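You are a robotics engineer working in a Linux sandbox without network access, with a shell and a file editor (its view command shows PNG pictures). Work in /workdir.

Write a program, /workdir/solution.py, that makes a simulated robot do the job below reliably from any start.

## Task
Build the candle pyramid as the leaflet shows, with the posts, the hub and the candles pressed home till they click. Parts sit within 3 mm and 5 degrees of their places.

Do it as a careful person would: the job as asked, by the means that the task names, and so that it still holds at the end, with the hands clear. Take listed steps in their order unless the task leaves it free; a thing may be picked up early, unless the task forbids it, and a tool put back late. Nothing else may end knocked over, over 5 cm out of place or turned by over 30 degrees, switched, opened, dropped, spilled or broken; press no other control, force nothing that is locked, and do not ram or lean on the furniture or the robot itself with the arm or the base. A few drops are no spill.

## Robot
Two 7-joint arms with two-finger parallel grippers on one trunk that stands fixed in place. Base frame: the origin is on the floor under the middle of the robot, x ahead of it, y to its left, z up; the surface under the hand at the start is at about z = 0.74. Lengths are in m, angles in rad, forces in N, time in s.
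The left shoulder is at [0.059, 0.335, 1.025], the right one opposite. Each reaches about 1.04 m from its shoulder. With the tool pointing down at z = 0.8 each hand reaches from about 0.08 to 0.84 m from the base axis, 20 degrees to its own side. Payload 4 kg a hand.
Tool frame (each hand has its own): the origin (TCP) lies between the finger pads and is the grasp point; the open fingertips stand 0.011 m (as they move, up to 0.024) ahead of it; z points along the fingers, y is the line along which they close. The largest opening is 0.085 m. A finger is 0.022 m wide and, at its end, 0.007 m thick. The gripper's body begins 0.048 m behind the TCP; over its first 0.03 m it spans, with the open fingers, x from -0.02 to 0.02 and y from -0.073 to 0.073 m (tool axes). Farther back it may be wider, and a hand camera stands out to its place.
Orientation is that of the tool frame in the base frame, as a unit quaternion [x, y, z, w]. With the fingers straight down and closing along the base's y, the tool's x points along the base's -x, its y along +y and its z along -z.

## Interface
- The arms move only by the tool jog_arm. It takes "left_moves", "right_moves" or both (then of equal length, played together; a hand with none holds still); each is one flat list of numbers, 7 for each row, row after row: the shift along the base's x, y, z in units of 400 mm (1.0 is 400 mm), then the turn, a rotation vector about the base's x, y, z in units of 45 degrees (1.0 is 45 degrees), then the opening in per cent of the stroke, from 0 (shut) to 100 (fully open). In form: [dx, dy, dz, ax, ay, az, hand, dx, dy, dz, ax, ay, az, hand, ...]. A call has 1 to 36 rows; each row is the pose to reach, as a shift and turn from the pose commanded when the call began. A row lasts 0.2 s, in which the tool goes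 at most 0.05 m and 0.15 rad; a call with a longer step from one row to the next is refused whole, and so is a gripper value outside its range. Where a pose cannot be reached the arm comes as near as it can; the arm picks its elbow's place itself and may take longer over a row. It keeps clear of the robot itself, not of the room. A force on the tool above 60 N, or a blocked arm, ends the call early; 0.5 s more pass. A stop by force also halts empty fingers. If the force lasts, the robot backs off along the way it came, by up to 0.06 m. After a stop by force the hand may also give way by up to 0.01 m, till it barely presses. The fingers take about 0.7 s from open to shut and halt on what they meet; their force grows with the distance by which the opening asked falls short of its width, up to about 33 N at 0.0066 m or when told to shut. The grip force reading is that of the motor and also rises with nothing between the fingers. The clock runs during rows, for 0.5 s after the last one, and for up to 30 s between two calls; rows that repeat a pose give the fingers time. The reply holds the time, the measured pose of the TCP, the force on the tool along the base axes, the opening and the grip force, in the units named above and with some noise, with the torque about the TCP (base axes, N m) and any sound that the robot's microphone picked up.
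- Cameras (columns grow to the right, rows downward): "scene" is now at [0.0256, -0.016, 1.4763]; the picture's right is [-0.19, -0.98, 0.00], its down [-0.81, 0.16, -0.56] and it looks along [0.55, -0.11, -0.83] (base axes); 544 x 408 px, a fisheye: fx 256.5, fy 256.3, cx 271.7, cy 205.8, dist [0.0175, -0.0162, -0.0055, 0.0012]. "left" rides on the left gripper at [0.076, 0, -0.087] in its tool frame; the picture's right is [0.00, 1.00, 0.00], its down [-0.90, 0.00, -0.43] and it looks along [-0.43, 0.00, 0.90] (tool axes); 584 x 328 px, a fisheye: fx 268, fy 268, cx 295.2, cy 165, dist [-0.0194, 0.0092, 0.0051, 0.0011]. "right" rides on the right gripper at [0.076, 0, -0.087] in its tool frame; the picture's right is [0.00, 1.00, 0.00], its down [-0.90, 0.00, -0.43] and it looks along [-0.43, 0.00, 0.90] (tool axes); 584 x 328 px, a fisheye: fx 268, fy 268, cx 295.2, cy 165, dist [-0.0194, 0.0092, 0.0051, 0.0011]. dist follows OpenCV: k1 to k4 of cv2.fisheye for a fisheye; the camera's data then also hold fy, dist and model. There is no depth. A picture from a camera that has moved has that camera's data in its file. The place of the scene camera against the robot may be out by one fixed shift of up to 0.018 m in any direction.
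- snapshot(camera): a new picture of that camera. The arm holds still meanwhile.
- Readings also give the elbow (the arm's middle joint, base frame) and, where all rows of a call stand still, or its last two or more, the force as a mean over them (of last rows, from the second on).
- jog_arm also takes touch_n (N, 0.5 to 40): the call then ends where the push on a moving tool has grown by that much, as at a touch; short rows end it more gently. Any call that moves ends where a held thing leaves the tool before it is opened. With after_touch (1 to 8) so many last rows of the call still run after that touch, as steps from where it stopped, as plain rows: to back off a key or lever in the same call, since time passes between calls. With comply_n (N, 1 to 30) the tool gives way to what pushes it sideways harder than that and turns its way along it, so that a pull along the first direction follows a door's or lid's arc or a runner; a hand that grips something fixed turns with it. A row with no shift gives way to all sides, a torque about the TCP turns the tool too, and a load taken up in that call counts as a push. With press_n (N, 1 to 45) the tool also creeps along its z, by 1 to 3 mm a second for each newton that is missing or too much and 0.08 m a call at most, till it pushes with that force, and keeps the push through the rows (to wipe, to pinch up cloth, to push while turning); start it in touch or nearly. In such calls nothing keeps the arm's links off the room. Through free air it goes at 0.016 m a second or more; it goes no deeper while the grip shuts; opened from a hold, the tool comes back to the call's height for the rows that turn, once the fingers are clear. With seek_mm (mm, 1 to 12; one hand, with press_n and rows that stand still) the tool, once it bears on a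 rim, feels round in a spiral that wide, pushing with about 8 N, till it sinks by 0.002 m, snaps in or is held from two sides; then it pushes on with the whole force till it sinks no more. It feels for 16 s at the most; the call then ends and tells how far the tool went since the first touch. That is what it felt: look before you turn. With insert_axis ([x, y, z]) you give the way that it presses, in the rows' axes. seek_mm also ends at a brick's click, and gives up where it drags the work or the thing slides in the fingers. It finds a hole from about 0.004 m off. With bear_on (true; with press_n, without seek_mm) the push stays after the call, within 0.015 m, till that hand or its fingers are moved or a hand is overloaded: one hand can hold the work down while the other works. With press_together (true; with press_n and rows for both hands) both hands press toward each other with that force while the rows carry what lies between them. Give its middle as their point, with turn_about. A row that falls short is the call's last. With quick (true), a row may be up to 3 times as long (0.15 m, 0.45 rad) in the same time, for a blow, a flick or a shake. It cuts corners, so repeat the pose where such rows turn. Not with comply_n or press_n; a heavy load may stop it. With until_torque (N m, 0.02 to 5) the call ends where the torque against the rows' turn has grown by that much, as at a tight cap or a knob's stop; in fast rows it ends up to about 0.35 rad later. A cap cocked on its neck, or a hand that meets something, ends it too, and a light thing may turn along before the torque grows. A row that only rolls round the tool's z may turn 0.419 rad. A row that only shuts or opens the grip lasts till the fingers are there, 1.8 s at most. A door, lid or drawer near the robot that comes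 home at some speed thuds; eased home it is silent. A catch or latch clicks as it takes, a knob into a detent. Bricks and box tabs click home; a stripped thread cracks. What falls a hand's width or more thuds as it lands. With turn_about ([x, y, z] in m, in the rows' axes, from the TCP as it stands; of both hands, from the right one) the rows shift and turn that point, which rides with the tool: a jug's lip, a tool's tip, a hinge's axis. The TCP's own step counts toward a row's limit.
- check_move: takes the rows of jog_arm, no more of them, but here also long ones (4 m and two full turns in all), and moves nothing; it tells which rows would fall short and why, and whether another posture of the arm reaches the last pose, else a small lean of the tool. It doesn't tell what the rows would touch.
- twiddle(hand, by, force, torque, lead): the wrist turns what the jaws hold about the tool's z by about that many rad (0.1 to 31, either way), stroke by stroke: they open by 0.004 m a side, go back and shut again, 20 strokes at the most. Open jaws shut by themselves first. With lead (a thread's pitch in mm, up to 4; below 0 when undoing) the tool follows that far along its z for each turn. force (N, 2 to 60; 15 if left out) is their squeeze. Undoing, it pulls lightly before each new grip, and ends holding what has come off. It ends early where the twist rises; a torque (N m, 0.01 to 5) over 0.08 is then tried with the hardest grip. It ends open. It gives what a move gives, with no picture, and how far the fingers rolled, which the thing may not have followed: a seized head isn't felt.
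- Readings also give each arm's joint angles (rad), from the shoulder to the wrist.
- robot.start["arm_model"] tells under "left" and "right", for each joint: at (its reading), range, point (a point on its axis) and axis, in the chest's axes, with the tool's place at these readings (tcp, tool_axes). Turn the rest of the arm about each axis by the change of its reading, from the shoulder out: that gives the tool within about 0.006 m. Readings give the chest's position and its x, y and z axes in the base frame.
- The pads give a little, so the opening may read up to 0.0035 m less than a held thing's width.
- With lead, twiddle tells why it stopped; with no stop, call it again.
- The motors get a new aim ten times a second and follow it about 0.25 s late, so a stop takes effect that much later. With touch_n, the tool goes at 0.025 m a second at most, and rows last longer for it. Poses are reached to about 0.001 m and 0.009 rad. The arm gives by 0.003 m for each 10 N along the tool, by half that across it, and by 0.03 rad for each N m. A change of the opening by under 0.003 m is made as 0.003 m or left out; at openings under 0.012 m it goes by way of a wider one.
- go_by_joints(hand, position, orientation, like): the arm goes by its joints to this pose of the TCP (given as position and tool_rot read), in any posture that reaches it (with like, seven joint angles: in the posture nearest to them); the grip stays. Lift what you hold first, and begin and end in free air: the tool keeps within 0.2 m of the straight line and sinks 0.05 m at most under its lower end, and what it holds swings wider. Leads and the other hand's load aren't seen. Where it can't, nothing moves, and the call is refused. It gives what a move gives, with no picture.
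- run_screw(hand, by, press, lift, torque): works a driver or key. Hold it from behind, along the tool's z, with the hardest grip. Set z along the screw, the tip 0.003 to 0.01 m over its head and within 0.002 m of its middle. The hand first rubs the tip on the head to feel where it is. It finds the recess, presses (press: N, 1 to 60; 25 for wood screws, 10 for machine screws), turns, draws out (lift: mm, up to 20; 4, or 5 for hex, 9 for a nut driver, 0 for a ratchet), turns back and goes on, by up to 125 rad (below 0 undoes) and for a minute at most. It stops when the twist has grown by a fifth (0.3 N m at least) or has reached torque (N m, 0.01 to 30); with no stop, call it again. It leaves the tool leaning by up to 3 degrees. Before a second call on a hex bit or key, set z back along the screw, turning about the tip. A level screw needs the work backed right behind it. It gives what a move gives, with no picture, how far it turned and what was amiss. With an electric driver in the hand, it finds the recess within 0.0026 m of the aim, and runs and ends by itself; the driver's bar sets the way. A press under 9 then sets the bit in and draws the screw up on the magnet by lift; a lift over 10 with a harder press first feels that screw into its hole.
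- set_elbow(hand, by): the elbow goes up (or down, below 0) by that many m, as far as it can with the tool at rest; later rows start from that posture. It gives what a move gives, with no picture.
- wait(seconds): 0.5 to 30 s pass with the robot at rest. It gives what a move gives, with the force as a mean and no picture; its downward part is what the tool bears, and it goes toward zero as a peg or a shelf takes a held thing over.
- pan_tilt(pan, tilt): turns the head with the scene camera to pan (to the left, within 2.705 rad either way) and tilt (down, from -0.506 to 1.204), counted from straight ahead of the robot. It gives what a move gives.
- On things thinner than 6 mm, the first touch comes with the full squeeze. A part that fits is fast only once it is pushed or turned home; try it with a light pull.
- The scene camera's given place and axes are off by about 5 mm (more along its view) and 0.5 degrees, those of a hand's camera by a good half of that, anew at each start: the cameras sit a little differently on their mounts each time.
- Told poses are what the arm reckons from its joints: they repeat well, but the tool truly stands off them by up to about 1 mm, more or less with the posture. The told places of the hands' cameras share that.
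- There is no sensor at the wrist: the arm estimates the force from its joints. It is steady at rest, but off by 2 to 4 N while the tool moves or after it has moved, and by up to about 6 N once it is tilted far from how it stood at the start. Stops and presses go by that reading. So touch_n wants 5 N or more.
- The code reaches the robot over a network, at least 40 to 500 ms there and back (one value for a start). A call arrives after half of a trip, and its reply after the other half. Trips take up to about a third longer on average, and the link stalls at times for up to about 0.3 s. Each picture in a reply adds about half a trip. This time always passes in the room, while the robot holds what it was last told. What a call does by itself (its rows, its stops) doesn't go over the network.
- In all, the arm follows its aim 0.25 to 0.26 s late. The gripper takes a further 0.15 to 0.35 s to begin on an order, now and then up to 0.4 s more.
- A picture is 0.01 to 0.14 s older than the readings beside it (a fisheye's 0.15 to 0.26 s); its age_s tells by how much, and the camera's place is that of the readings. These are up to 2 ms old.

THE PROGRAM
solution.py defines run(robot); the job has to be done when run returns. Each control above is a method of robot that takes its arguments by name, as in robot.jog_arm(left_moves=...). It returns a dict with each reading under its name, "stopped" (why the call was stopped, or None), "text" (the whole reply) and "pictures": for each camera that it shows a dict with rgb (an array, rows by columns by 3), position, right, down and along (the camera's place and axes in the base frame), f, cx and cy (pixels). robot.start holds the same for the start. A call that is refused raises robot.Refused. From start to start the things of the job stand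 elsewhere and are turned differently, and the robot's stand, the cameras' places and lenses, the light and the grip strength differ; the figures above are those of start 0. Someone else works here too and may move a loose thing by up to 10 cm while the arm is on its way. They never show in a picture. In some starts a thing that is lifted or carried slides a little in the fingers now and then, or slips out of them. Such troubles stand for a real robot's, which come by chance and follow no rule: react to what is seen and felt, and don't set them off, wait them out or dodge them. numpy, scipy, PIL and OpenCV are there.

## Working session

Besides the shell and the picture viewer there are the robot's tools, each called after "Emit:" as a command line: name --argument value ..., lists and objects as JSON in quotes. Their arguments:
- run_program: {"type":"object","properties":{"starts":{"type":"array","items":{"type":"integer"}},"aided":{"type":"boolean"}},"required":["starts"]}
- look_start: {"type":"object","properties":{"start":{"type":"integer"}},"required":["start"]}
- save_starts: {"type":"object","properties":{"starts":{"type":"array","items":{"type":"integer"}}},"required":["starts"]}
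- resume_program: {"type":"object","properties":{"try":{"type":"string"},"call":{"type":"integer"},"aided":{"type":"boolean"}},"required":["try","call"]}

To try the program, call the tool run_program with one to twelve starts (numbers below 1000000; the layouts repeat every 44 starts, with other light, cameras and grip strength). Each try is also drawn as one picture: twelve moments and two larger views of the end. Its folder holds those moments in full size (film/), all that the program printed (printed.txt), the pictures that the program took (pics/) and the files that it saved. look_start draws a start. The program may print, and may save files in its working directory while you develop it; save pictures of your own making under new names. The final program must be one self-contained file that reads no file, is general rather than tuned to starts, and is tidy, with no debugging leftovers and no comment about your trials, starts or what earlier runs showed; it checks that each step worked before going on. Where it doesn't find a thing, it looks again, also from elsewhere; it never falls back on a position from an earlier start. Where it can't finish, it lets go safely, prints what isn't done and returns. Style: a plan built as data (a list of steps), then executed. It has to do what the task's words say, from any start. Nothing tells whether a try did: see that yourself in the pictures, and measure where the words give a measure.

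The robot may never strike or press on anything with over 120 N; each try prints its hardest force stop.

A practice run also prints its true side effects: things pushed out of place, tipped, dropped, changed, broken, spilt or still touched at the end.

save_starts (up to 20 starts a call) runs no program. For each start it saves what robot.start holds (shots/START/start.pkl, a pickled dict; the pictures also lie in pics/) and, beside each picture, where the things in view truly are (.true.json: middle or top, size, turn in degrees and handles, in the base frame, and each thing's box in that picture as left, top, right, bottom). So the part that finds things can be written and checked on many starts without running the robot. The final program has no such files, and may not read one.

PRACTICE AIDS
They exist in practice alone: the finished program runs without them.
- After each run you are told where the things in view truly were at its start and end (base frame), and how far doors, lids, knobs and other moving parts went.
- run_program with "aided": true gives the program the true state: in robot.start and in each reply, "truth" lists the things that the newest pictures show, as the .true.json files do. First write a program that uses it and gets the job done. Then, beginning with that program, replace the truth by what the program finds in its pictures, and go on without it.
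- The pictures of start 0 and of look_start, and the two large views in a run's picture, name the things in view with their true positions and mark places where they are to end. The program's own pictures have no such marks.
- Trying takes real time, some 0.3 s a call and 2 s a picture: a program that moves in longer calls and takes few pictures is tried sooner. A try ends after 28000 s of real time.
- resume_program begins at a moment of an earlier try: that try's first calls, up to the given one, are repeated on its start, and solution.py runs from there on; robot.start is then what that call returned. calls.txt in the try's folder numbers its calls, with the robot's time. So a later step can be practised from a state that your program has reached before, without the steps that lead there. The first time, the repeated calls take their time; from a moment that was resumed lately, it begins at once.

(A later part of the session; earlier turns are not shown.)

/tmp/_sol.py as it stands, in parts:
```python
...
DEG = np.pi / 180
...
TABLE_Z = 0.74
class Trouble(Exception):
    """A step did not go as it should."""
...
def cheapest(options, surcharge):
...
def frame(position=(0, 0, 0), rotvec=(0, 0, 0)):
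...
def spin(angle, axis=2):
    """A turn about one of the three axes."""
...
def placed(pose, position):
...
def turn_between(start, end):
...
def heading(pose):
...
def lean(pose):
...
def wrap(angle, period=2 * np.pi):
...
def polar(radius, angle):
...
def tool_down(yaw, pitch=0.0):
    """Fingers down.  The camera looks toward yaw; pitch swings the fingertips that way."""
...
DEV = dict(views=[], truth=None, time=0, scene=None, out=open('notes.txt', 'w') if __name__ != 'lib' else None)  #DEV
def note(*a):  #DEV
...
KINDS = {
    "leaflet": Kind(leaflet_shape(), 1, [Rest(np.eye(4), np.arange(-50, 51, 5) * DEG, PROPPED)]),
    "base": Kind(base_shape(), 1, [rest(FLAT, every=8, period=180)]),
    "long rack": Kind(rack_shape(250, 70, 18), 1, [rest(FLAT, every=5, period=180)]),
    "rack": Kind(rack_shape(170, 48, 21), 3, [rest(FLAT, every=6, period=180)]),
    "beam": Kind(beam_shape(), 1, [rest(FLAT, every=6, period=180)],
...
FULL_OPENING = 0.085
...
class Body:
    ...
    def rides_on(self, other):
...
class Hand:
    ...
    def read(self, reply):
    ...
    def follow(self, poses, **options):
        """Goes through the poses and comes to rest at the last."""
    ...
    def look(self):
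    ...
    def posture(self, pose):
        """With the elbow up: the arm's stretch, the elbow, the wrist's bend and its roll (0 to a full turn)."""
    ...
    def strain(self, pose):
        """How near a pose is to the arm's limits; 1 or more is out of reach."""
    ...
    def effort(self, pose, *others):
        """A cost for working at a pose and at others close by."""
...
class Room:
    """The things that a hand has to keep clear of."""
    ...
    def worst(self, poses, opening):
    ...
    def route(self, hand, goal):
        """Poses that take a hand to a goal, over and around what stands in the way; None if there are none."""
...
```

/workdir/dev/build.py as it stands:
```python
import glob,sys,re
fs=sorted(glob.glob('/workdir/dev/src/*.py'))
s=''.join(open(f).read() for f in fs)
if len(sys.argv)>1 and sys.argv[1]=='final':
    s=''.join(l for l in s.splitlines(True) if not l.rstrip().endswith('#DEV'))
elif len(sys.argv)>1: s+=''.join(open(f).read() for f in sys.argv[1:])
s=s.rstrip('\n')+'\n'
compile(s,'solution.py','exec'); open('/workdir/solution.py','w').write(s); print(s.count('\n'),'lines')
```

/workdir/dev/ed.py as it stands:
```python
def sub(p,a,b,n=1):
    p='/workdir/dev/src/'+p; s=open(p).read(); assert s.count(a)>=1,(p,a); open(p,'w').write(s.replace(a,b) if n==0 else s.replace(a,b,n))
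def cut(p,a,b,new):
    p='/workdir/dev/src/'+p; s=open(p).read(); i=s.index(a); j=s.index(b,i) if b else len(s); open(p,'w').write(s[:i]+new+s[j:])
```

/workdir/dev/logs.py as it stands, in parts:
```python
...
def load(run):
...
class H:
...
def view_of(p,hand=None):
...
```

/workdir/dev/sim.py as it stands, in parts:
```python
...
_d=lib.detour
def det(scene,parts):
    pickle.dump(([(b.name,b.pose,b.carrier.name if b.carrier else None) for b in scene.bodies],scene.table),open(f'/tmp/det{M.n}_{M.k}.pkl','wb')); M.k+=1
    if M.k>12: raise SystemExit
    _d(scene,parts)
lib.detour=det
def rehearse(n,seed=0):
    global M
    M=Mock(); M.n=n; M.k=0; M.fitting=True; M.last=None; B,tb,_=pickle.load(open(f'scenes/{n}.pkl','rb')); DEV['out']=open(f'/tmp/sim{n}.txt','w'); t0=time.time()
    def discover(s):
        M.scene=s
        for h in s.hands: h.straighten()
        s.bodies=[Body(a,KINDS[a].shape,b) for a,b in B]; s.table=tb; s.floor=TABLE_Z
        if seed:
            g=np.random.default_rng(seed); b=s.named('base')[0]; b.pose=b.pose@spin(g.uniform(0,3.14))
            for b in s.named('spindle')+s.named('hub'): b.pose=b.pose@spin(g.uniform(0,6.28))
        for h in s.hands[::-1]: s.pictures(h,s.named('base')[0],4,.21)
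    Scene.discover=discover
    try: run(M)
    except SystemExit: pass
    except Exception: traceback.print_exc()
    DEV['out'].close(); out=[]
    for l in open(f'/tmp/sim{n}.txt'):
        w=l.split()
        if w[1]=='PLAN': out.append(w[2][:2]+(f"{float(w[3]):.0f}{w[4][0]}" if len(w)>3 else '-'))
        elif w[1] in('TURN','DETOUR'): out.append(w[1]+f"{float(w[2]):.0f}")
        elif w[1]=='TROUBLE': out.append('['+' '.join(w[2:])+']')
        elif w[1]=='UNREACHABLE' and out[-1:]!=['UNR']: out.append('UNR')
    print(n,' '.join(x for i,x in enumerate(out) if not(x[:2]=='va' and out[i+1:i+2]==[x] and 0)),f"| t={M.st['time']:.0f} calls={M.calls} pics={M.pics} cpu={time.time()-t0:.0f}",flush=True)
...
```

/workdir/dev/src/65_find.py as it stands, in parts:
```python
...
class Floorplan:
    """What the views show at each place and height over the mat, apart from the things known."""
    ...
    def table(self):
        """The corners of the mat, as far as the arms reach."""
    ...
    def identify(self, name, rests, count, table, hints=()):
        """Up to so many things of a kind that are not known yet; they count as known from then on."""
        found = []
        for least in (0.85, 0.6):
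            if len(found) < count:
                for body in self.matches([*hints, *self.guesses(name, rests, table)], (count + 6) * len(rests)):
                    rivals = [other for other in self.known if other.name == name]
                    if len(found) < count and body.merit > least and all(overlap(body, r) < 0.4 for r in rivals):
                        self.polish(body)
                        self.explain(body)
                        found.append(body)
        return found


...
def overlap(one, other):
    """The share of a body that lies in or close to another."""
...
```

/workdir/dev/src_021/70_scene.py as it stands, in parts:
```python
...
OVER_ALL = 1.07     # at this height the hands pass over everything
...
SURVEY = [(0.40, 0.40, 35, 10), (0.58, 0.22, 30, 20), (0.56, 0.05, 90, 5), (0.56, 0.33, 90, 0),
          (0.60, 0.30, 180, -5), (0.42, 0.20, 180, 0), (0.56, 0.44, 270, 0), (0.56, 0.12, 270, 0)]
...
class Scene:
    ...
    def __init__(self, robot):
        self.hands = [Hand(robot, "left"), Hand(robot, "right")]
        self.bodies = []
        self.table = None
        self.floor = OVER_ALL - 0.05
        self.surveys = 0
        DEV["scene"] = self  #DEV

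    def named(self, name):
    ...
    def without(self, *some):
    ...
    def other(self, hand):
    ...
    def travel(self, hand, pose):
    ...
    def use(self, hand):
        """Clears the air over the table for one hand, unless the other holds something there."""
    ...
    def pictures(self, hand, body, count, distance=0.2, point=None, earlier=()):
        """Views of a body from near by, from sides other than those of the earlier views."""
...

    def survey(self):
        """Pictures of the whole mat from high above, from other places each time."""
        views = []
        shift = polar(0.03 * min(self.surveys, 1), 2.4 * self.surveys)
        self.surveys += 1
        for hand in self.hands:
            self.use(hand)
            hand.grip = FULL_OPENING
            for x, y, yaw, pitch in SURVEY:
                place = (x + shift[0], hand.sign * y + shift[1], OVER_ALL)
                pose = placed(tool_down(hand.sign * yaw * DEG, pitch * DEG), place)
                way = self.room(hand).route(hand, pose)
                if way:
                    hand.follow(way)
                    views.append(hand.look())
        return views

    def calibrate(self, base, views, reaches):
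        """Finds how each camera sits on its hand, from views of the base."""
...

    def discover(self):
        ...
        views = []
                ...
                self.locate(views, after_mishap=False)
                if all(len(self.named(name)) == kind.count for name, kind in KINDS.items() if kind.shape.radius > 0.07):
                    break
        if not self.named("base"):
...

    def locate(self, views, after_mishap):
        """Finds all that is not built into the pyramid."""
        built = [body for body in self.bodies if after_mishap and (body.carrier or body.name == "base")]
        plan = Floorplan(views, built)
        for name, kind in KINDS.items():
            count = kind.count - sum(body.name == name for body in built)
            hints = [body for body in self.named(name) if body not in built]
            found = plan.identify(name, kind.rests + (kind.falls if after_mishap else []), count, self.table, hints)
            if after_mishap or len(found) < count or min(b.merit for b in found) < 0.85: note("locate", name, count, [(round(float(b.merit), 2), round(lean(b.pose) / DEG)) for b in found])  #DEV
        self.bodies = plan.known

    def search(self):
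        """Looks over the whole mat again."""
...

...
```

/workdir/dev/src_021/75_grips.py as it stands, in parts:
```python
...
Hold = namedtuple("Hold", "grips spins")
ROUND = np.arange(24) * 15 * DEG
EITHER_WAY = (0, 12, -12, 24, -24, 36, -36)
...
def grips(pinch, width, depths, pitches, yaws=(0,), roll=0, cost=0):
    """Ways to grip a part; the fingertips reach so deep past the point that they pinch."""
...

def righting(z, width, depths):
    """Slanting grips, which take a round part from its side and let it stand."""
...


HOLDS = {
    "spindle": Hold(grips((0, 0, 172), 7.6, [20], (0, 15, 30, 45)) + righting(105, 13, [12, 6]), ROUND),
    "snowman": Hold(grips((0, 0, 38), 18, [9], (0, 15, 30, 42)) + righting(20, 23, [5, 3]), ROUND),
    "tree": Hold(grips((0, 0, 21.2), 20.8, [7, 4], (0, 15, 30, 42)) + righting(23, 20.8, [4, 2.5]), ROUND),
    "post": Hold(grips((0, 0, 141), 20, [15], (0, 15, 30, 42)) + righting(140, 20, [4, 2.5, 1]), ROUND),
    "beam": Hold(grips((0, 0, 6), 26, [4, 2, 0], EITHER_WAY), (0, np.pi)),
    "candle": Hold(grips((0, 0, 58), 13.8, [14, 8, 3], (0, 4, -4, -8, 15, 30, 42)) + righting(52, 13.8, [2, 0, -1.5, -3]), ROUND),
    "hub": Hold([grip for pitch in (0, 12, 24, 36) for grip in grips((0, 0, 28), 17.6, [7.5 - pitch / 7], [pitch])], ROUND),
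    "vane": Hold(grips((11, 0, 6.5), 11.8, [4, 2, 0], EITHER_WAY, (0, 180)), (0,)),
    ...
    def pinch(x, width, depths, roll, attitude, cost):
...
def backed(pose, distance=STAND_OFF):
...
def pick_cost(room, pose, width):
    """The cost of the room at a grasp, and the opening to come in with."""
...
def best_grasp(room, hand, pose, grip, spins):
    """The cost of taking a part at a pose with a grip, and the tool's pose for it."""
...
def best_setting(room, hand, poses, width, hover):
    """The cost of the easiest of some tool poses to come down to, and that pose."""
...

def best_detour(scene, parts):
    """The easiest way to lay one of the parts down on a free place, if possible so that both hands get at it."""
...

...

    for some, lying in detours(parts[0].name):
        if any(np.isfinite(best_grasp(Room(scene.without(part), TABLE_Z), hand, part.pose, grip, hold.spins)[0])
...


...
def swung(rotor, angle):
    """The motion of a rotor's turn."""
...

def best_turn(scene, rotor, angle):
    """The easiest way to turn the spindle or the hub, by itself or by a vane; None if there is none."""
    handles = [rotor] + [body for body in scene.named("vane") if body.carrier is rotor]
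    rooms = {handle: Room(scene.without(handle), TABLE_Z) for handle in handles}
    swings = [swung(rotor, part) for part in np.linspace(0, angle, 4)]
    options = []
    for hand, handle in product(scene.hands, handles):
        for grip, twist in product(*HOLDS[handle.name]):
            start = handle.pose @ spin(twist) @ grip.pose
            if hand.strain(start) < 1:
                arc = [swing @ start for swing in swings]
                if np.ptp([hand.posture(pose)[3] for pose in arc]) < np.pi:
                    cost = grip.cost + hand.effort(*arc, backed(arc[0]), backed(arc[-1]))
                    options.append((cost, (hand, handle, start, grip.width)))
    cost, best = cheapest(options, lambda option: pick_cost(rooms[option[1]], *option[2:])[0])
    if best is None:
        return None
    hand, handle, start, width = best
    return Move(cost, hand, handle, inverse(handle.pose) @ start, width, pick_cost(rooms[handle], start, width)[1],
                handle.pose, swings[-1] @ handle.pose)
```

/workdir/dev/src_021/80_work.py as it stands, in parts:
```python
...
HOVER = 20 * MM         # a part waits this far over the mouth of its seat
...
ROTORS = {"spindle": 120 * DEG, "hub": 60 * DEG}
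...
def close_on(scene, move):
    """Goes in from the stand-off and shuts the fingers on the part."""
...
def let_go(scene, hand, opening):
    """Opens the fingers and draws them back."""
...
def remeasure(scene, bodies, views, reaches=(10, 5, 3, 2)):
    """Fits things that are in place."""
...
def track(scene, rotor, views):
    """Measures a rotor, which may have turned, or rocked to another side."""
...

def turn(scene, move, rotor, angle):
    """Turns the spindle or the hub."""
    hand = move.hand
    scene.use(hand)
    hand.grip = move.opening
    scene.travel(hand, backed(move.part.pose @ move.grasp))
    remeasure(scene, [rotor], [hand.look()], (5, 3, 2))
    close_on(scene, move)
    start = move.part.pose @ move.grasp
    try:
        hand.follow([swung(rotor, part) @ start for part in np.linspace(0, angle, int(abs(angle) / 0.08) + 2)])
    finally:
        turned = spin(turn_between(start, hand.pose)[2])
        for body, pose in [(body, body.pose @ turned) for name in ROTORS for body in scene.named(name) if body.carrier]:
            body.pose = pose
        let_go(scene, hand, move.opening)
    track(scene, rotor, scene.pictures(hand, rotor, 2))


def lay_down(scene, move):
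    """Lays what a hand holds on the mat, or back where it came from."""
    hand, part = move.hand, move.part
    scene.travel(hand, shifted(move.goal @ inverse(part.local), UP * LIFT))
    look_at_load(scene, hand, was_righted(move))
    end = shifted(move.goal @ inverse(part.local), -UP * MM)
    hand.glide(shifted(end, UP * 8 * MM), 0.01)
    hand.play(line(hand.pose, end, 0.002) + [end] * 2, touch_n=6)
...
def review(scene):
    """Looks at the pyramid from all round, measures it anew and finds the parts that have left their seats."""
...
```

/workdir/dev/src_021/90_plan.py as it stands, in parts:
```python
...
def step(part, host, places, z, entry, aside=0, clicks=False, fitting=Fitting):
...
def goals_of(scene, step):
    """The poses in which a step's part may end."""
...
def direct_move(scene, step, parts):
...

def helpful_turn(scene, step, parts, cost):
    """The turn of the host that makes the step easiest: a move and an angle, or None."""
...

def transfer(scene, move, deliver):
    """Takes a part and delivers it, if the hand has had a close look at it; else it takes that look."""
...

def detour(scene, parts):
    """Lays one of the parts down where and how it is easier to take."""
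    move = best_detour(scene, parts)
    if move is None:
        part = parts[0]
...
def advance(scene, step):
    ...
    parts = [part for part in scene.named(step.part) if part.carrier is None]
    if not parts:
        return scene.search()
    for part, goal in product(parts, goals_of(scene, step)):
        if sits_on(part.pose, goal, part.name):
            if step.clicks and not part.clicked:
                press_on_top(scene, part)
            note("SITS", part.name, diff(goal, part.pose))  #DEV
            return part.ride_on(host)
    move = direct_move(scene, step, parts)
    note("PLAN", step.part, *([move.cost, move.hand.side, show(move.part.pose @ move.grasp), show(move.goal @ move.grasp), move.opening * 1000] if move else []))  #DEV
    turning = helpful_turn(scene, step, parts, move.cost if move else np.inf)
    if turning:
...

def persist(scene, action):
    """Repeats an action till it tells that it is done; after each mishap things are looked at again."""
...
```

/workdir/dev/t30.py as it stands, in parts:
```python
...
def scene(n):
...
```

```bash
cd /workdir/dev; python3 - <<'E'
from ed import *
# ---- finding
sub('65_find.py','''                    rivals = [other for other in self.known if other.name == name]
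                    if len(found) < count and body.merit > least and all(overlap(body, r) < 0.4 for r in rivals):
''','''                    alone = all(overlap(body, other) < 0.4 for other in self.known if other.name == name)
                    if len(found) < count and body.merit > least and body.contrast > 0.1 and alone:
''')
cut('70_scene.py','    def survey(self):','    def calibrate','''    def survey(self):
        """Pictures of the whole mat from high above, from other places each time."""
        views = []
        shift, swing = polar(0.06 * min(self.surveys, 1), 2.4 * self.surveys), (0, 35, -35)[self.surveys % 3]
        self.surveys += 1
        for hand in self.hands:
            self.use(hand)
            hand.grip = FULL_OPENING
            for x, y, yaw, pitch in SURVEY:
                usual = placed(tool_down(hand.sign * yaw * DEG, pitch * DEG), (x, hand.sign * y, OVER_ALL))
                varied = placed(spin(swing * DEG) @ usual, usual[:3, 3] + (*shift, 0))
                if way := self.room(hand).route(hand, varied if hand.strain(varied) < 0.9 else usual):
                    hand.follow(way)
                    views.append(hand.look())
        return views

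''')
sub('70_scene.py','''                if all(len(self.named(name)) == kind.count for name, kind in KINDS.items() if kind.shape.radius > 0.07):
''','''                if all(len(self.named(name)) == kind.count for name, kind in KINDS.items()):
''')
cut('70_scene.py','    def locate(self','    def search','''    def locate(self, views, after_mishap):
        """Finds all that is not built into the pyramid; what is missed is sought again when the rest is known."""
        built = [body for body in self.bodies if after_mishap and (body.carrier or body.name == "base")]
        plan = Floorplan(views, built)
        for name, kind in list(KINDS.items()) * 2:
            count = kind.count - sum(body.name == name for body in plan.known)
            hints = [body for body in self.named(name) if body not in built]
            found = plan.identify(name, kind.rests + (kind.falls if after_mishap else []), count, self.table, hints)
            if count and (after_mishap or len(found) < count or min(b.merit for b in found) < 0.85): note("locate", name, count, [(round(float(b.merit), 2), round(lean(b.pose) / DEG)) for b in found])  #DEV
        self.bodies = plan.known

''')
sub('70_scene.py','''        self.surveys = 0
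''','''        self.surveys = 0
        self.base_turn = 0.0    # how far the hands have turned the base
''')
# ---- grips
sub('75_grips.py','''def righting(''','''def shallow(pinch, width, depth, pitches):
    """Grips just over a level face; the lowest corners of the fingertips reach so deep under the pinch."""
    return [grips(pinch, width, [(depth - 11 * abs(np.sin(pitch * DEG))) / np.cos(pitch * DEG)], [pitch])[0]
            for pitch in pitches]


def righting(''')
sub('75_grips.py','Hold(grips((0, 0, 6), 26, [4, 2, 0], EITHER_WAY), (0, np.pi))','Hold(shallow((0, 0, 6), 26, 4.3, EITHER_WAY + (46, -46, -54, -62)), (0, np.pi))')
sub('75_grips.py','Hold([grip for pitch in (0, 12, 24, 36) for grip in grips((0, 0, 28), 17.6, [7.5 - pitch / 7], [pitch])], ROUND)','Hold(shallow((0, 0, 28), 17.6, 7.8, (0, 12, 24, 36)), ROUND)')
cut('75_grips.py','def best_detour(','    for some, lying in detours','''def best_detour(scene, parts, wanted=None):
    """The easiest way to lay one of the parts down on a free place, if possible so that both hands get at it.

    wanted holds the hands and grips with which it has to be taken from there, where not all will do.
    """
    hold, room = HOLDS[parts[0].name], Room(scene.without(*parts), TABLE_Z)

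    def takers(pose):
        pairs = wanted or list(product(scene.hands, hold.grips))
        return sum(any(best_grasp(room, hand, pose, grip, hold.spins)[0] < 4 for user, grip in pairs if user is hand)
                   for hand in scene.hands)

''')
cut('75_grips.py','def best_turn(','    if best is None:\n        return None\n    hand, handle','''def best_turn(scene, rotor, angle):
    """The easiest way to turn the spindle, the hub by itself or a vane, or the base by the beam; else None."""
    handles = [body for body in scene.named("vane") + scene.named("beam") if body.carrier is rotor]
    rooms = {handle: Room(scene.without(handle), TABLE_Z) for handle in handles + [rotor] * (rotor.name in ROTORS)}
    still = Room([body for body in scene.without(rotor) if not body.rides_on(rotor)], TABLE_Z)
    swings = [swung(rotor, part) for part in np.linspace(0, angle, 4)]
    options = []
    for hand, handle in product(scene.hands, rooms):
        for grip, twist in product(*HOLDS[handle.name]):
            start = handle.pose @ spin(twist) @ grip.pose
            if hand.strain(start) < 1:
                arc = [swing @ start for swing in swings]
                if np.ptp([hand.posture(pose)[3] for pose in arc]) < np.pi:
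                    cost = grip.cost + hand.effort(*arc, backed(arc[0]), backed(arc[-1]))
                    options.append((cost, (hand, handle, start, grip.width)))

    def crowding(option):
        _, handle, start, width = option
        return max(pick_cost(rooms[handle], start, width)[0], still.worst([swing @ start for swing in swings], width))

    cost, best = cheapest(options, crowding)
''')
# ---- work
cut('80_work.py','def turn(scene','def lay_down','''def turn(scene, move, rotor, angle):
    """Turns the base, or the spindle together with the hub."""
    hand = move.hand
    scene.use(hand)
    hand.grip = move.opening
    scene.travel(hand, backed(move.part.pose @ move.grasp))
    remeasure(scene, [rotor], [hand.look()], (5, 3, 2))
    close_on(scene, move)
    start = move.part.pose @ move.grasp
    try:
        hand.follow([swung(rotor, part) @ start for part in np.linspace(0, angle, int(abs(angle) / 0.06) + 2)])
    finally:
        turned = turn_between(start, hand.pose)[2]
        axle = scene.base if rotor is scene.base else scene.named("spindle")[0]
        axle.pose = axle.pose @ spin(turned)
        scene.base_turn += turned * (rotor is scene.base)
        let_go(scene, hand, move.opening)
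    if rotor is scene.base:
        before = heading(rotor.pose)
        review(scene)
        scene.base_turn += wrap(heading(rotor.pose) - before)
    else:
        track(scene, rotor, scene.pictures(hand, rotor, 2))


''')
# ---- plan
cut('90_plan.py','def helpful_turn(','def transfer','''def turn_toward(scene, rotor, angle):
    """Turns a rotor by an angle, or by as much of it as one hand can.  Tells whether any hand could."""
    for part in (angle, angle * 2 / 3, angle / 2, angle / 3):
        if move := best_turn(scene, rotor, part):
            note("TURN", move.cost, move.part.name, move.hand.side, part / DEG, "of", angle / DEG)  #DEV
            turn(scene, move, rotor, part)
            return True
    return False


def helpful_turns(scene, step, parts, cost):
    """The angles by which the host is worth turning to make a step easier, the best first."""
    host, options = scene.named(step.host)[0], []
    bother = 1.5 if host.name in ROTORS else 4
    if len(step.seats) == 1 or step.part == "post" or cost < bother + 3.5:
        return []
    pose = host.pose
    for angle in np.array([-120, -90, -60, -30, 30, 60, 90, 120]) * DEG:
        host.pose = pose @ spin(angle)
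        move = direct_move(scene, step, parts)
        if move and move.cost + bother + 0.5 * abs(angle) < cost:
            options.append((move.cost + 0.5 * abs(angle), angle))
    host.pose = pose
    return [angle for _, angle in sorted(options)]


def fitting_grips(scene, step):
    """The hands and grips that get a step's part into a seat that stands still."""
    if step.host in ROTORS and len(step.seats) > 1:
        return None
    room, goals, hover = Room(scene.bodies, TABLE_Z), goals_of(scene, step), step.entry + HOVER
    return [(hand, grip) for hand, grip in product(scene.hands, HOLDS[step.part].grips)
            if np.isfinite(best_setting(room, hand, [goal @ grip.end for goal in goals], grip.width, hover)[0])]


''')
sub('90_plan.py','''def detour(scene, parts):''','''def detour(scene, parts, wanted=None):''')
sub('90_plan.py','''    move = best_detour(scene, parts)
    if move is None:''','''    move = best_detour(scene, parts, wanted)
    if move is None:''')
sub('90_plan.py','''    if not parts:
        return scene.search()
''','''    if not parts:
        scene.search()
        if all(part.carrier for part in scene.named(step.part)):
            raise Trouble(f"no {step.part} is to be seen")
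        return
    if step.part == "hub" and abs(scene.base_turn) > 3 * DEG and turn_toward(scene, scene.base, -scene.base_turn):
        return
''')
cut('90_plan.py','    turning = helpful_turn','def persist','''    if any(turn_toward(scene, host, angle) for angle in helpful_turns(scene, step, parts, move.cost if move else np.inf)):
        return
    if move:
        transfer(scene, move, step.fitting(scene, step, move).run)
    else:
        detour(scene, parts, fitting_grips(scene, step))


''')
E
python3 - <<'E'
import re
s=open('/workdir/dev/sim.py').read()
s=s.replace("def det(scene,parts):","def det(scene,parts,*a):").replace("_d(scene,parts)","_d(scene,parts,*a)")
s=s.replace("out.append(w[1]+f\"{float(w[2]):.0f}\")","out.append(w[1]+f\"{float(w[2]):.0f}\"+(f\"({w[3][:2]}{w[4][0]}{float(w[5]):.0f})\" if w[1]=='TURN' else ''))")
s=s.replace("def rehearse(n,seed=0):","def rehearse(n,seed=0,bx=0,byaw=0):").replace("        for h in s.hands[::-1]: s.pictures","        if bx:\n            b=s.named('base')[0]; b.pose=frame((bx/1000,b.pose[1,3],TABLE_Z))@spin(byaw*DEG)\n        for h in s.hands[::-1]: s.pictures")
open('/workdir/dev/sim.py','w').write(s)
E
cd /workdir/dev; cat > mkscene.py <<'E'
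from logs import *
for run,n in zip(sys.argv[1::2],sys.argv[2::2]):
    L=load(run); i=[k for k,p in enumerate(L) if p['tag']][0]; k=16
    hands={s:H([p for p in L[:i] if p['hand']==s][-1]['mount']) for s in('left','right')}
    V=[view_of(p,hands[p['hand']]) for p in L[:16]]; t0=time.time()
    plan=Floorplan(V); tb=plan.table()
    for name,kind in list(KINDS.items())*2: plan.identify(name,kind.rests,kind.count-sum(b.name==name for b in plan.known),tb)
    print(n,len(plan.known),' '.join(f"{b.name[:4]}:{b.support:.2f}+{b.contrast:.2f}" for b in plan.known),f'{time.time()-t0:.0f}s')
    pickle.dump(([(b.name,b.pose) for b in plan.known],tb,None),open(f'scenes/{n}.pkl','wb'))
E
OMP_NUM_THREADS=1 python3 mkscene.py ../runs/021_start20 20 ../runs/021_start21 21
```

```text
20 24 leaf:0.73+0.28 base:0.77+0.63 long:0.72+0.46 rack:0.69+0.47 rack:0.59+0.46 rack:0.58+0.36 beam:0.86+0.80 hub:0.53+0.38 spin:0.77+0.32 post:0.78+0.41 post:0.77+0.32 cand:0.92+0.85 cand:0.88+0.74 cand:0.88+0.73 cand:0.88+0.70 snow:0.77+0.42 tree:0.64+0.41 tree:0.59+0.42 vane:0.88+0.81 vane:0.86+0.75 vane:0.86+0.75 vane:0.84+0.75 vane:0.83+0.64 vane:0.90+0.51 21s
21 24 base:0.63+0.51 long:0.74+0.48 rack:0.61+0.42 rack:0.60+0.33 rack:0.55+0.38 beam:0.79+0.68 hub:0.53+0.41 spin:0.64+0.24 post:0.80+0.51 post:0.77+0.51 cand:0.88+0.79 cand:0.84+0.77 cand:0.85+0.73 cand:0.86+0.69 snow:0.64+0.34 tree:0.58+0.45 tree:0.51+0.40 vane:0.90+0.80 vane:0.85+0.66 vane:0.75+0.59 vane:0.84+0.50 vane:0.86+0.41 vane:0.85+0.36 leaf:0.68+0.59 24s
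```

```bash
cd /workdir/dev; export OMP_NUM_THREADS=1; (python3 sim.py 21 20:0:745:77 > /tmp/a.txt 2>&1 &) ; sleep 3; python3 sim.py 20 ; python3 sim.py 17:0:740:90; cat /tmp/a.txt
```

```text
20 sp4l sp4l tr3l tr3l tr10l tr10l sn- TURN9(spr-90) sn3r sn3r po3l po3l po4l po4l be5r be5r ca2l ca2l ca3l ca2l ca2l ca13r TURN5(bel90) ca2l ca2l ca3l ca3l TURN5(bel-90) hu3r hu3r va3r va3r va4r va4r va6r va6r va8r TURN2(var-60) va4r va4r va6r va9r TURN2(var-60) va5r | t=1652 calls=569 pics=188 cpu=163
Still running in the background as job /tmp/bash_jobs.1000/a9b23e9c0499 (pid 5415).
```

```bash
sleep 30; cat /tmp/a.txt; cat /tmp/bash_jobs.1000/a9b23e9c0499/stdout; grep -E "PLAN|TURN|DETOUR|TROUBLE" /tmp/sim21.txt | cut -c1-200| tail -22;  grep -E "PLAN|TURN|DETOUR|TROUBLE" /tmp/sim17.txt | cut -c1-200| tail -22
```

```text
21 sp4l sp4l tr3r tr3r tr4r tr4r sn- TURN9(spr90) sn4l sn4l po4l po4l po6r po6r be9l be9l ca3l ca3l ca4l ca4l ca15l TURN7(bel90) UNR ca3l ca3l ca4l ca4l TURN7(bel-90) UNR hu3r hu3r va4r va4r va5r va5r va- TURN1(var-60) va4r va4r va- TURN2(var-60) va7r va7r va- TURN1(var-30) va8r va8r va- DETOUR7 va- TURN3(var120) va6r va6r | t=1775 calls=607 pics=196 cpu=92
20 sp4l sp4l tr3l tr3l tr10l tr10l sn- TURN9(spr-90) sn3r sn3r po3l po3l po4l po4l be5r be5r ca2l ca2l ca3l ca3l ca15r TURN4(ber-80) ca3r ca3r ca4r ca4r TURN4(ber80) hu3l hu3l va4r va4r va6l va6l va9r TURN3(var-60) va5r va5r va- TURN3(var-60) va5r va5r va- TURN2(var-30) va5r va5r va- DETOUR7 va- TURN2(var-80) va- TURN2(val-30) va6l | t=1819 calls=620 pics=197 cpu=148
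20 sp4l sp4l tr3l tr3l tr10l tr10l sn- TURN9(spr-90) sn3r sn3r po3l po3l po4l po4l be5r be5r ca2l ca2l ca3l ca2l ca2l ca13r TURN5(bel90) ca2l ca2l ca3l ca3l TURN5(bel-90) hu3r hu3r va3r va3r va4r va4r va6r va6r va8r TURN2(var-60) va4r va4r va6r va9r TURN2(var-60) va5r | t=1652 calls=569 pics=188 cpu=163
17 sp3l sp3l tr4l tr4l tr10l TURN8(spl-60) tr5l tr5l sn- TURN10(spr120) sn3l sn3l po3l po3l po4l po4l be7l be7l ca2l ca2l ca2l ca2l ca17l TURN6(bel90) ca2l ca2l ca3l ca3l TURN6(bel-90) hu3l hu3l va4r va4r va6r va6r va11l va11l va12l va12l va- DETOUR5 va- DETOUR5 va- TURN3(val90) va7l va7l va- DETOUR6 va- DETOUR6 va- TURN5(val80) va- DETOUR2 va9l TURN2(val30) va4l va4l | t=1886 calls=641 pics=212 cpu=423
21 sp4l sp4l tr3r tr3r tr4r tr4r sn- TURN9(spr90) sn4l sn4l po4l po4l po6r po6r be9l be9l ca3l ca3l ca4l ca4l ca15l TURN7(bel90) UNR ca3l ca3l ca4l ca4l TURN7(bel-90) UNR hu3r hu3r va4r va4r va5r va5r va- TURN1(var-60) va4r va4r va- TURN2(var-60) va7r va7r va- TURN1(var-30) va8r va8r va- DETOUR7 va- TURN3(var120) va6r va6r | t=1775 calls=607 pics=196 cpu=92
20 sp4l sp4l tr3l tr3l tr10l tr10l sn- TURN9(spr-90) sn3r sn3r po3l po3l po4l po4l be5r be5r ca2l ca2l ca3l ca3l ca15r TURN4(ber-80) ca3r ca3r ca4r ca4r TURN4(ber80) hu3l hu3l va4r va4r va6l va6l va9r TURN3(var-60) va5r va5r va- TURN3(var-60) va5r va5r va- TURN2(var-30) va5r va5r va- DETOUR7 va- TURN2(var-80) va- TURN2(val-30) va6l | t=1819 calls=620 pics=197 cpu=148
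[1155|57|58] PLAN vane 3.88 right [ 528.77 -426.79  791.55][  0.95  12.19 177.91] [ 701.78 -171.87  986.6 ][-129.73   12.    180.  ] 33.80
[1170|58|58] PLAN vane 3.88 right [ 528.77 -426.79  791.55][  0.95  12.19 177.91] [ 701.78 -171.87  986.6 ][-129.73   12.    180.  ] 33.80
[1213|58|59] PLAN vane 4.76 right [ 532.42 -366.47  789.86][  0.29  24.26 177.07] [ 681.84 -129.8   985.05][170.27  24.   180.  ] 33.80
[1235|59|59] PLAN vane 4.76 right [ 532.42 -366.47  789.86][  0.29  24.26 177.07] [ 681.84 -129.8   985.05][170.27  24.   180.  ] 33.80
[1288|60|60] PLAN vane
[1288|63|63] TURN 1.48 vane right -60.00 of -60.00
[1318|63|63] PLAN vane 4.30 right [ 651.26 -596.72  774.43][ 50.86  21.17 145.32] [ 702.05 -171.55  984.64][-129.73   12.    180.  ] 25.80
[1340|63|63] PLAN vane 4.30 right [ 651.26 -596.72  774.43][ 50.86  21.17 145.32] [ 702.05 -171.55  984.64][-129.73   12.    180.  ] 25.80
[1387|64|64] PLAN vane
[1387|67|67] TURN 1.50 vane right -60.00 of -60.00
[1418|67|67] PLAN vane 7.13 right [ 671.97 -391.43  791.71][ -2.36  13.05 175.97] [ 701.78 -171.87  986.6 ][-129.73   12.    180.  ] 33.80
[1440|69|70] PLAN vane 7.13 right [ 671.97 -391.43  791.71][ -2.36  13.05 175.97] [ 701.78 -171.87  986.6 ][-129.73   12.    180.  ] 33.80
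[1482|72|72] PLAN vane
[1482|72|72] TURN 1.48 vane right -30.00 of -30.00
[1512|73|73] PLAN vane 8.00 right [ 724.26 -431.74  775.6 ][ -1.88 -10.61 147.1 ] [ 752.39 -156.74  985.05][ -39.73  -24.   -180.  ] 33.80
[1532|73|73] PLAN vane 8.00 right [ 724.26 -431.74  775.6 ][ -1.88 -10.61 147.1 ] [ 752.39 -156.74  985.05][ -39.73  -24.   -180.  ] 33.80
[1580|74|74] PLAN vane
[1580|78|78] DETOUR 6.57 right 16.70 [ 795.89 -299.76  752.58][-59.89  10.27 -26.98] [519.16  19.12 753.04][ -0.   11.  -29.5]
[1633|82|82] PLAN vane
[1633|84|84] TURN 3.12 vane right 120.00 of 120.00
[1682|85|85] PLAN vane 5.55 right [525.07  33.33 776.93][ 11.91  -9.87 150.12] [ 757.33 -127.92  985.05][  20.27  -24.   -180.  ] 33.80
[1705|89|89] PLAN vane 5.55 right [525.07  33.33 776.93][ 11.91  -9.87 150.12] [ 757.33 -127.92  985.05][  20.27  -24.   -180.  ] 33.80
[1319|402|402] PLAN vane 11.68 left [ 459.69 -335.52  777.33][ 22.84  -9.71 149.44] [768.24  14.75 985.13][-15. -24. 180.] 33.80
[1341|403|403] PLAN vane 11.68 left [ 459.69 -335.52  777.33][ 22.84  -9.71 149.44] [768.24  14.75 985.13][-15. -24. 180.] 33.80
[1387|405|405] PLAN vane
[1387|407|407] DETOUR 4.74 left 11.80 [ 450.8  -115.26  753.64][-99.57   3.29   8.04] [479.16 -20.88 753.04][ -0.   11.  -29.5]
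[1405|407|407] PLAN vane
[1405|409|409] DETOUR 4.74 left 11.80 [ 450.8  -115.26  753.64][-99.57   3.29   8.04] [479.16 -20.88 753.04][ -0.   11.  -29.5]
[1455|409|409] PLAN vane
[1455|410|410] TURN 2.64 vane left 90.00 of 90.00
[1499|411|411] PLAN vane 6.93 left [499.08  -6.87 773.85][ -6.41  21.31 148.21] [709.19  53.13 984.72][135.  12. 180.] 25.80
[1518|413|413] PLAN vane 6.93 left [499.08  -6.87 773.85][ -6.41  21.31 148.21] [709.19  53.13 984.72][135.  12. 180.] 25.80
[1569|414|414] PLAN vane
[1569|416|415] DETOUR 5.58 right 16.70 [ 700.78 -319.33  753.3 ][-47.2   11.08 -30.04] [479.16 -20.88 753.04][  0.   11.  -29.5]
[1597|416|416] PLAN vane
[1597|417|417] DETOUR 5.58 right 16.70 [ 700.78 -319.33  753.3 ][-47.2   11.08 -30.04] [479.16 -20.88 753.04][  0.   11.  -29.5]
[1640|418|417] PLAN vane
[1640|418|418] TURN 4.64 vane left 80.00 of 120.00
[1680|418|418] PLAN vane
[1680|419|419] DETOUR 1.96 right 11.80 [479.16 -20.88 753.  ][  0.  11. -30.] [485.07 -41.18 753.04][ 30.   11.  -29.5]
[1735|420|420] PLAN vane 8.81 left [503.65 -15.5  770.24][  7.14  40.85 139.55] [735.37  75.22 982.62][  95.   36. -180.] 19.80
[1735|421|421] TURN 1.69 vane left 30.00 of 30.00
[1767|421|421] PLAN vane 4.39 left [499.68 -16.34 773.2 ][ 16.23  31.34 144.93] [712.03  62.26 985.13][125.  24. 180.] 25.80
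[1786|422|422] PLAN vane 4.39 left [499.68 -16.34 773.2 ][ 16.23  31.34 144.93] [712.03  62.26 985.13][125.  24. 180.] 25.80
```

```bash
cd /workdir/dev; grep -B3 -A2 UNREACH /tmp/sim21.txt | cut -c1-220 | head -40; python3 - <<'E'
import re
last=0;pl=''
for l in open('/tmp/sim17.txt'):
    m=re.match(r'\[(\d+)\|(\d+)\|(\d+)\]',l)
    if m:
        c=int(m[3])
        if c-last>8: print(c-last,pl[:150],l[:150],sep='\n')
        last=c; pl=l
E
```

```text
[829|52|53]    mv l 10 [ 728.6  -116.64  925.16] err [0. 0. 0.][-0.  0. -0.] w 48.00 F [0. 0. 0.] q [-0.64  0.2   0.    1.4   0.    1.5   1.41] {'touch_n': 9}  
[830|52|53]    mv l 2 [ 728.6  -116.64  925.16] err [0. 0. 0.][0. 0. 0.] w 26.00 F [0. 0. 0.] q [-0.64  0.2   0.    1.4   0.    1.5   1.41]   
[830|52|53] closed beam 26.00 of 26.00
[830|52|53] UNREACHABLE [ 713.24 -125.57  925.23][-34.49 -45.93 179.66] (np.float64(0.5889729053487448), np.float64(0.21099756429926123))
[835|52|53]    mv l 24 [ 709.69 -134.6   925.27] err [0. 0. 0.][ 0. -0.  0.] w 26.00 F [0. 0. 0.] q [-0.64  0.2   0.    1.4   0.    1.5  -1.26]   
[837|52|53]    mv l 6 [ 709.57 -139.48  925.28] err [0. 0. 0.][ 0. -0.  0.] w 26.00 F [0. 0. 0.] q [-0.64  0.2   0.    1.4   0.    1.5  -1.38]   
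--
[1028|55|56]    mv l 10 [ 709.57 -139.48  925.28] err [0. 0. 0.][ 0. -0.  0.] w 48.00 F [0. 0. 0.] q [-0.64  0.2   0.    1.4   0.    1.5  -1.38] {'touch_n': 9}  
[1029|55|56]    mv l 2 [ 709.57 -139.48  925.28] err [0. 0. 0.][0. 0. 0.] w 26.00 F [0. 0. 0.] q [-0.64  0.2   0.    1.4   0.    1.5  -1.38]   
[1029|55|56] closed beam 26.00 of 26.00
[1029|55|56] UNREACHABLE [ 713.24 -125.57  925.23][-34.49 -45.93 179.66] (np.float64(0.5889728884136627), np.float64(0.21099733832906717))
[1035|55|56]    mv l 24 [ 723.82 -117.64  925.17] err [0. 0. 0.][ 0. -0. -0.] w 26.00 F [0. 0. 0.] q [-0.64  0.2   0.    1.4   0.    1.5   1.36]   
[1037|55|56]    mv l 6 [ 728.6  -116.64  925.16] err [0. 0. 0.][-0.  0. -0.] w 26.00 F [0. 0. 0.] q [-0.64  0.2   0.    1.4   0.    1.5   1.41]   
16
[264|6|7] PLAN tree 10.32 left [864.64 174.49 773.69][-164.93   41.98 -179.94] [761.92  55.61 807.83][  90.   42. -180.] 42.80

[264|22|23] TURN 8.42 spindle left -60.00 of -60.00

12
[308|29|29] PLAN tree 5.43 left [868.27 181.69 775.77][ 150.05   30.02 -179.95] [709.87  -1.81 809.92][-165.   30. -180.] 42.80

[312|41|41]    mv l 15 [810.55 153.73 835.32] err [0. 0. 0.][-0.  0.  0.] w 35.00 F [0. 0. 0.] q [-0.64  0.2   0.    1.4   0.    1.5   1.75]   

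11
[327|44|44] PLAN tree 5.43 left [868.27 181.69 775.77][ 150.05   30.02 -179.95] [709.87  -1.81 809.92][-165.   30. -180.] 42.80

[331|55|55]    mv l 16 [844.45 195.47 823.39] err [0. 0. 0.][ 0. -0. -0.] w 42.80 F [0. 0. 0.] q [-0.64  0.2   0.    1.4   0.    1.5  -2.5 ]   

21
[835|71|71] PLAN candle 16.75 left [585.21 338.5  803.95][-135.09   67.21  179.73] [800.78  90.29 826.49][ 96.  68. 180.] 35.80

[835|92|92] TURN 5.65 beam left 90.00 of 90.00

148
[1252|106|106] PLAN vane 10.60 left [ 770.28 -154.    770.68][137.83  39.39 140.59] [726.25  73.61 982.62][ 105.   36. -180.] 19.80

[1257|254|254]    mv r 22 [ 360. -560. 1100.] err [0. 0. 0.][-0. -0.  0.] w 19.80 F [0. 0. 0.] q [-0.64  0.2   0.    1.4   0.    1.5   2.74]   

142
[1268|257|257] PLAN vane 10.60 left [ 770.28 -154.    770.68][137.83  39.39 140.59] [726.25  73.61 982.62][ 105.   36. -180.] 19.80

[1271|399|399]    mv l 13 [ 726.85 -161.78  803.52] err [0. 0. 0.][-0.  0.  0.] w 19.80 F [0. 0. 0.] q [-0.64  0.2   0.    1.4   0.    1.5   2.09]   
```

```bash
cd /workdir/dev; python3 - <<'E'
from ed import *
sub('75_grips.py','np.linspace(0, angle, 4)]','np.linspace(0, angle, 7)]')
E
OMP_NUM_THREADS=1 python3 sim.py 21 && python3 build.py
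```

```text
21 sp4l sp4l tr3r tr3r tr4r tr4r sn- TURN9(spr90) sn4l sn4l po4l po4l po6r po6r be9l be9l ca3l ca3l ca4l ca4l ca15l TURN5(bel30) ca7l ca7l ca15l TURN4(ber90) ca3l ca3l TURN3(ber-80) TURN9(bel-40) hu3r hu3r va4r va4r va5r va5r va- TURN1(var-60) va4r va4r va- TURN2(var-60) va7r va7r va- TURN1(var-30) va8r va8r va- DETOUR7 va- TURN4(var120) va6r va6r | t=1911 calls=646 pics=206 cpu=109
2288 lines
```

Emit:
run_program --starts '[21]' --aided true

```text
start 21: the program ran to its end; ended at 2467 s after 971 calls; force stops 0; side effects: none; picture: runs/023_start21/film.png
truly, at the start (base frame, m): pyramid base middle [0.729, -0.137, 0.759], turned -85.0 degrees; stage spindle middle [0.801, 0.085, 0.845], turned -76.0 degrees; snowman middle [0.555, 0.298, 0.771], turned -51.0 degrees; fir tree middle [0.494, -0.232, 0.77], turned -138.0 degrees; fir tree middle [0.504, 0.211, 0.77], turned 133.0 degrees; cross beam middle [0.557, -0.19, 0.746], turned -99.0 degrees; wooden vane middle [0.552, -0.366, 0.764], turned 1.0 degrees; wooden vane middle [0.553, -0.426, 0.764], turned 1.0 degrees; wooden vane middle [0.674, -0.585, 0.747], turned 58.0 degrees; wooden vane middle [0.816, -0.334, 0.747], turned -60.0 degrees; wooden vane middle [0.696, -0.392, 0.764], turned -2.0 degrees; wooden vane middle [0.755, -0.454, 0.747], turned -15.0 degrees; turned post middle [0.763, 0.236, 0.827], turned -76.0 degrees; turned post middle [0.777, 0.182, 0.827], turned -76.0 degrees; vane hub middle [0.564, -0.014, 0.758], turned -90.0 degrees; red candle middle [0.663, 0.302, 0.781], turned -102.0 degrees
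truly, at the end (base frame, m): pyramid base middle [0.726, -0.142, 0.759], turned -81.0 degrees; stage spindle middle [0.726, -0.142, 0.849], turned -97.0 degrees; snowman middle [0.744, -0.117, 0.805], turned 167.0 degrees; fir tree middle [0.695, -0.138, 0.804], turned 126.0 degrees; fir tree middle [0.738, -0.171, 0.804], turned 112.0 degrees; cross beam middle [0.725, -0.141, 0.905], turned -81.0 degrees; wooden vane middle [0.699, -0.077, 0.956], turned 113.0 degrees; wooden vane middle [0.685, -0.197, 0.957], turned -127.0 degrees; wooden vane middle [0.657, -0.133, 0.956], turned 173.0 degrees; wooden vane middle [0.795, -0.149, 0.957], turned -7.0 degrees; wooden vane middle [0.754, -0.205, 0.957], turned -67.0 degrees; wooden vane middle [0.768, -0.086, 0.956], turned 53.0 degrees; turned post middle [0.716, -0.075, 0.834], turned -81.0 degrees; turned post middle [0.736, -0.209, 0.834], turned -22.0 degrees; vane hub middle [0.726, -0.141, 0.956], turned -7.0 degrees; red candle middle [0.795, -0.178, 0.803], turned 155.0 degrees
```

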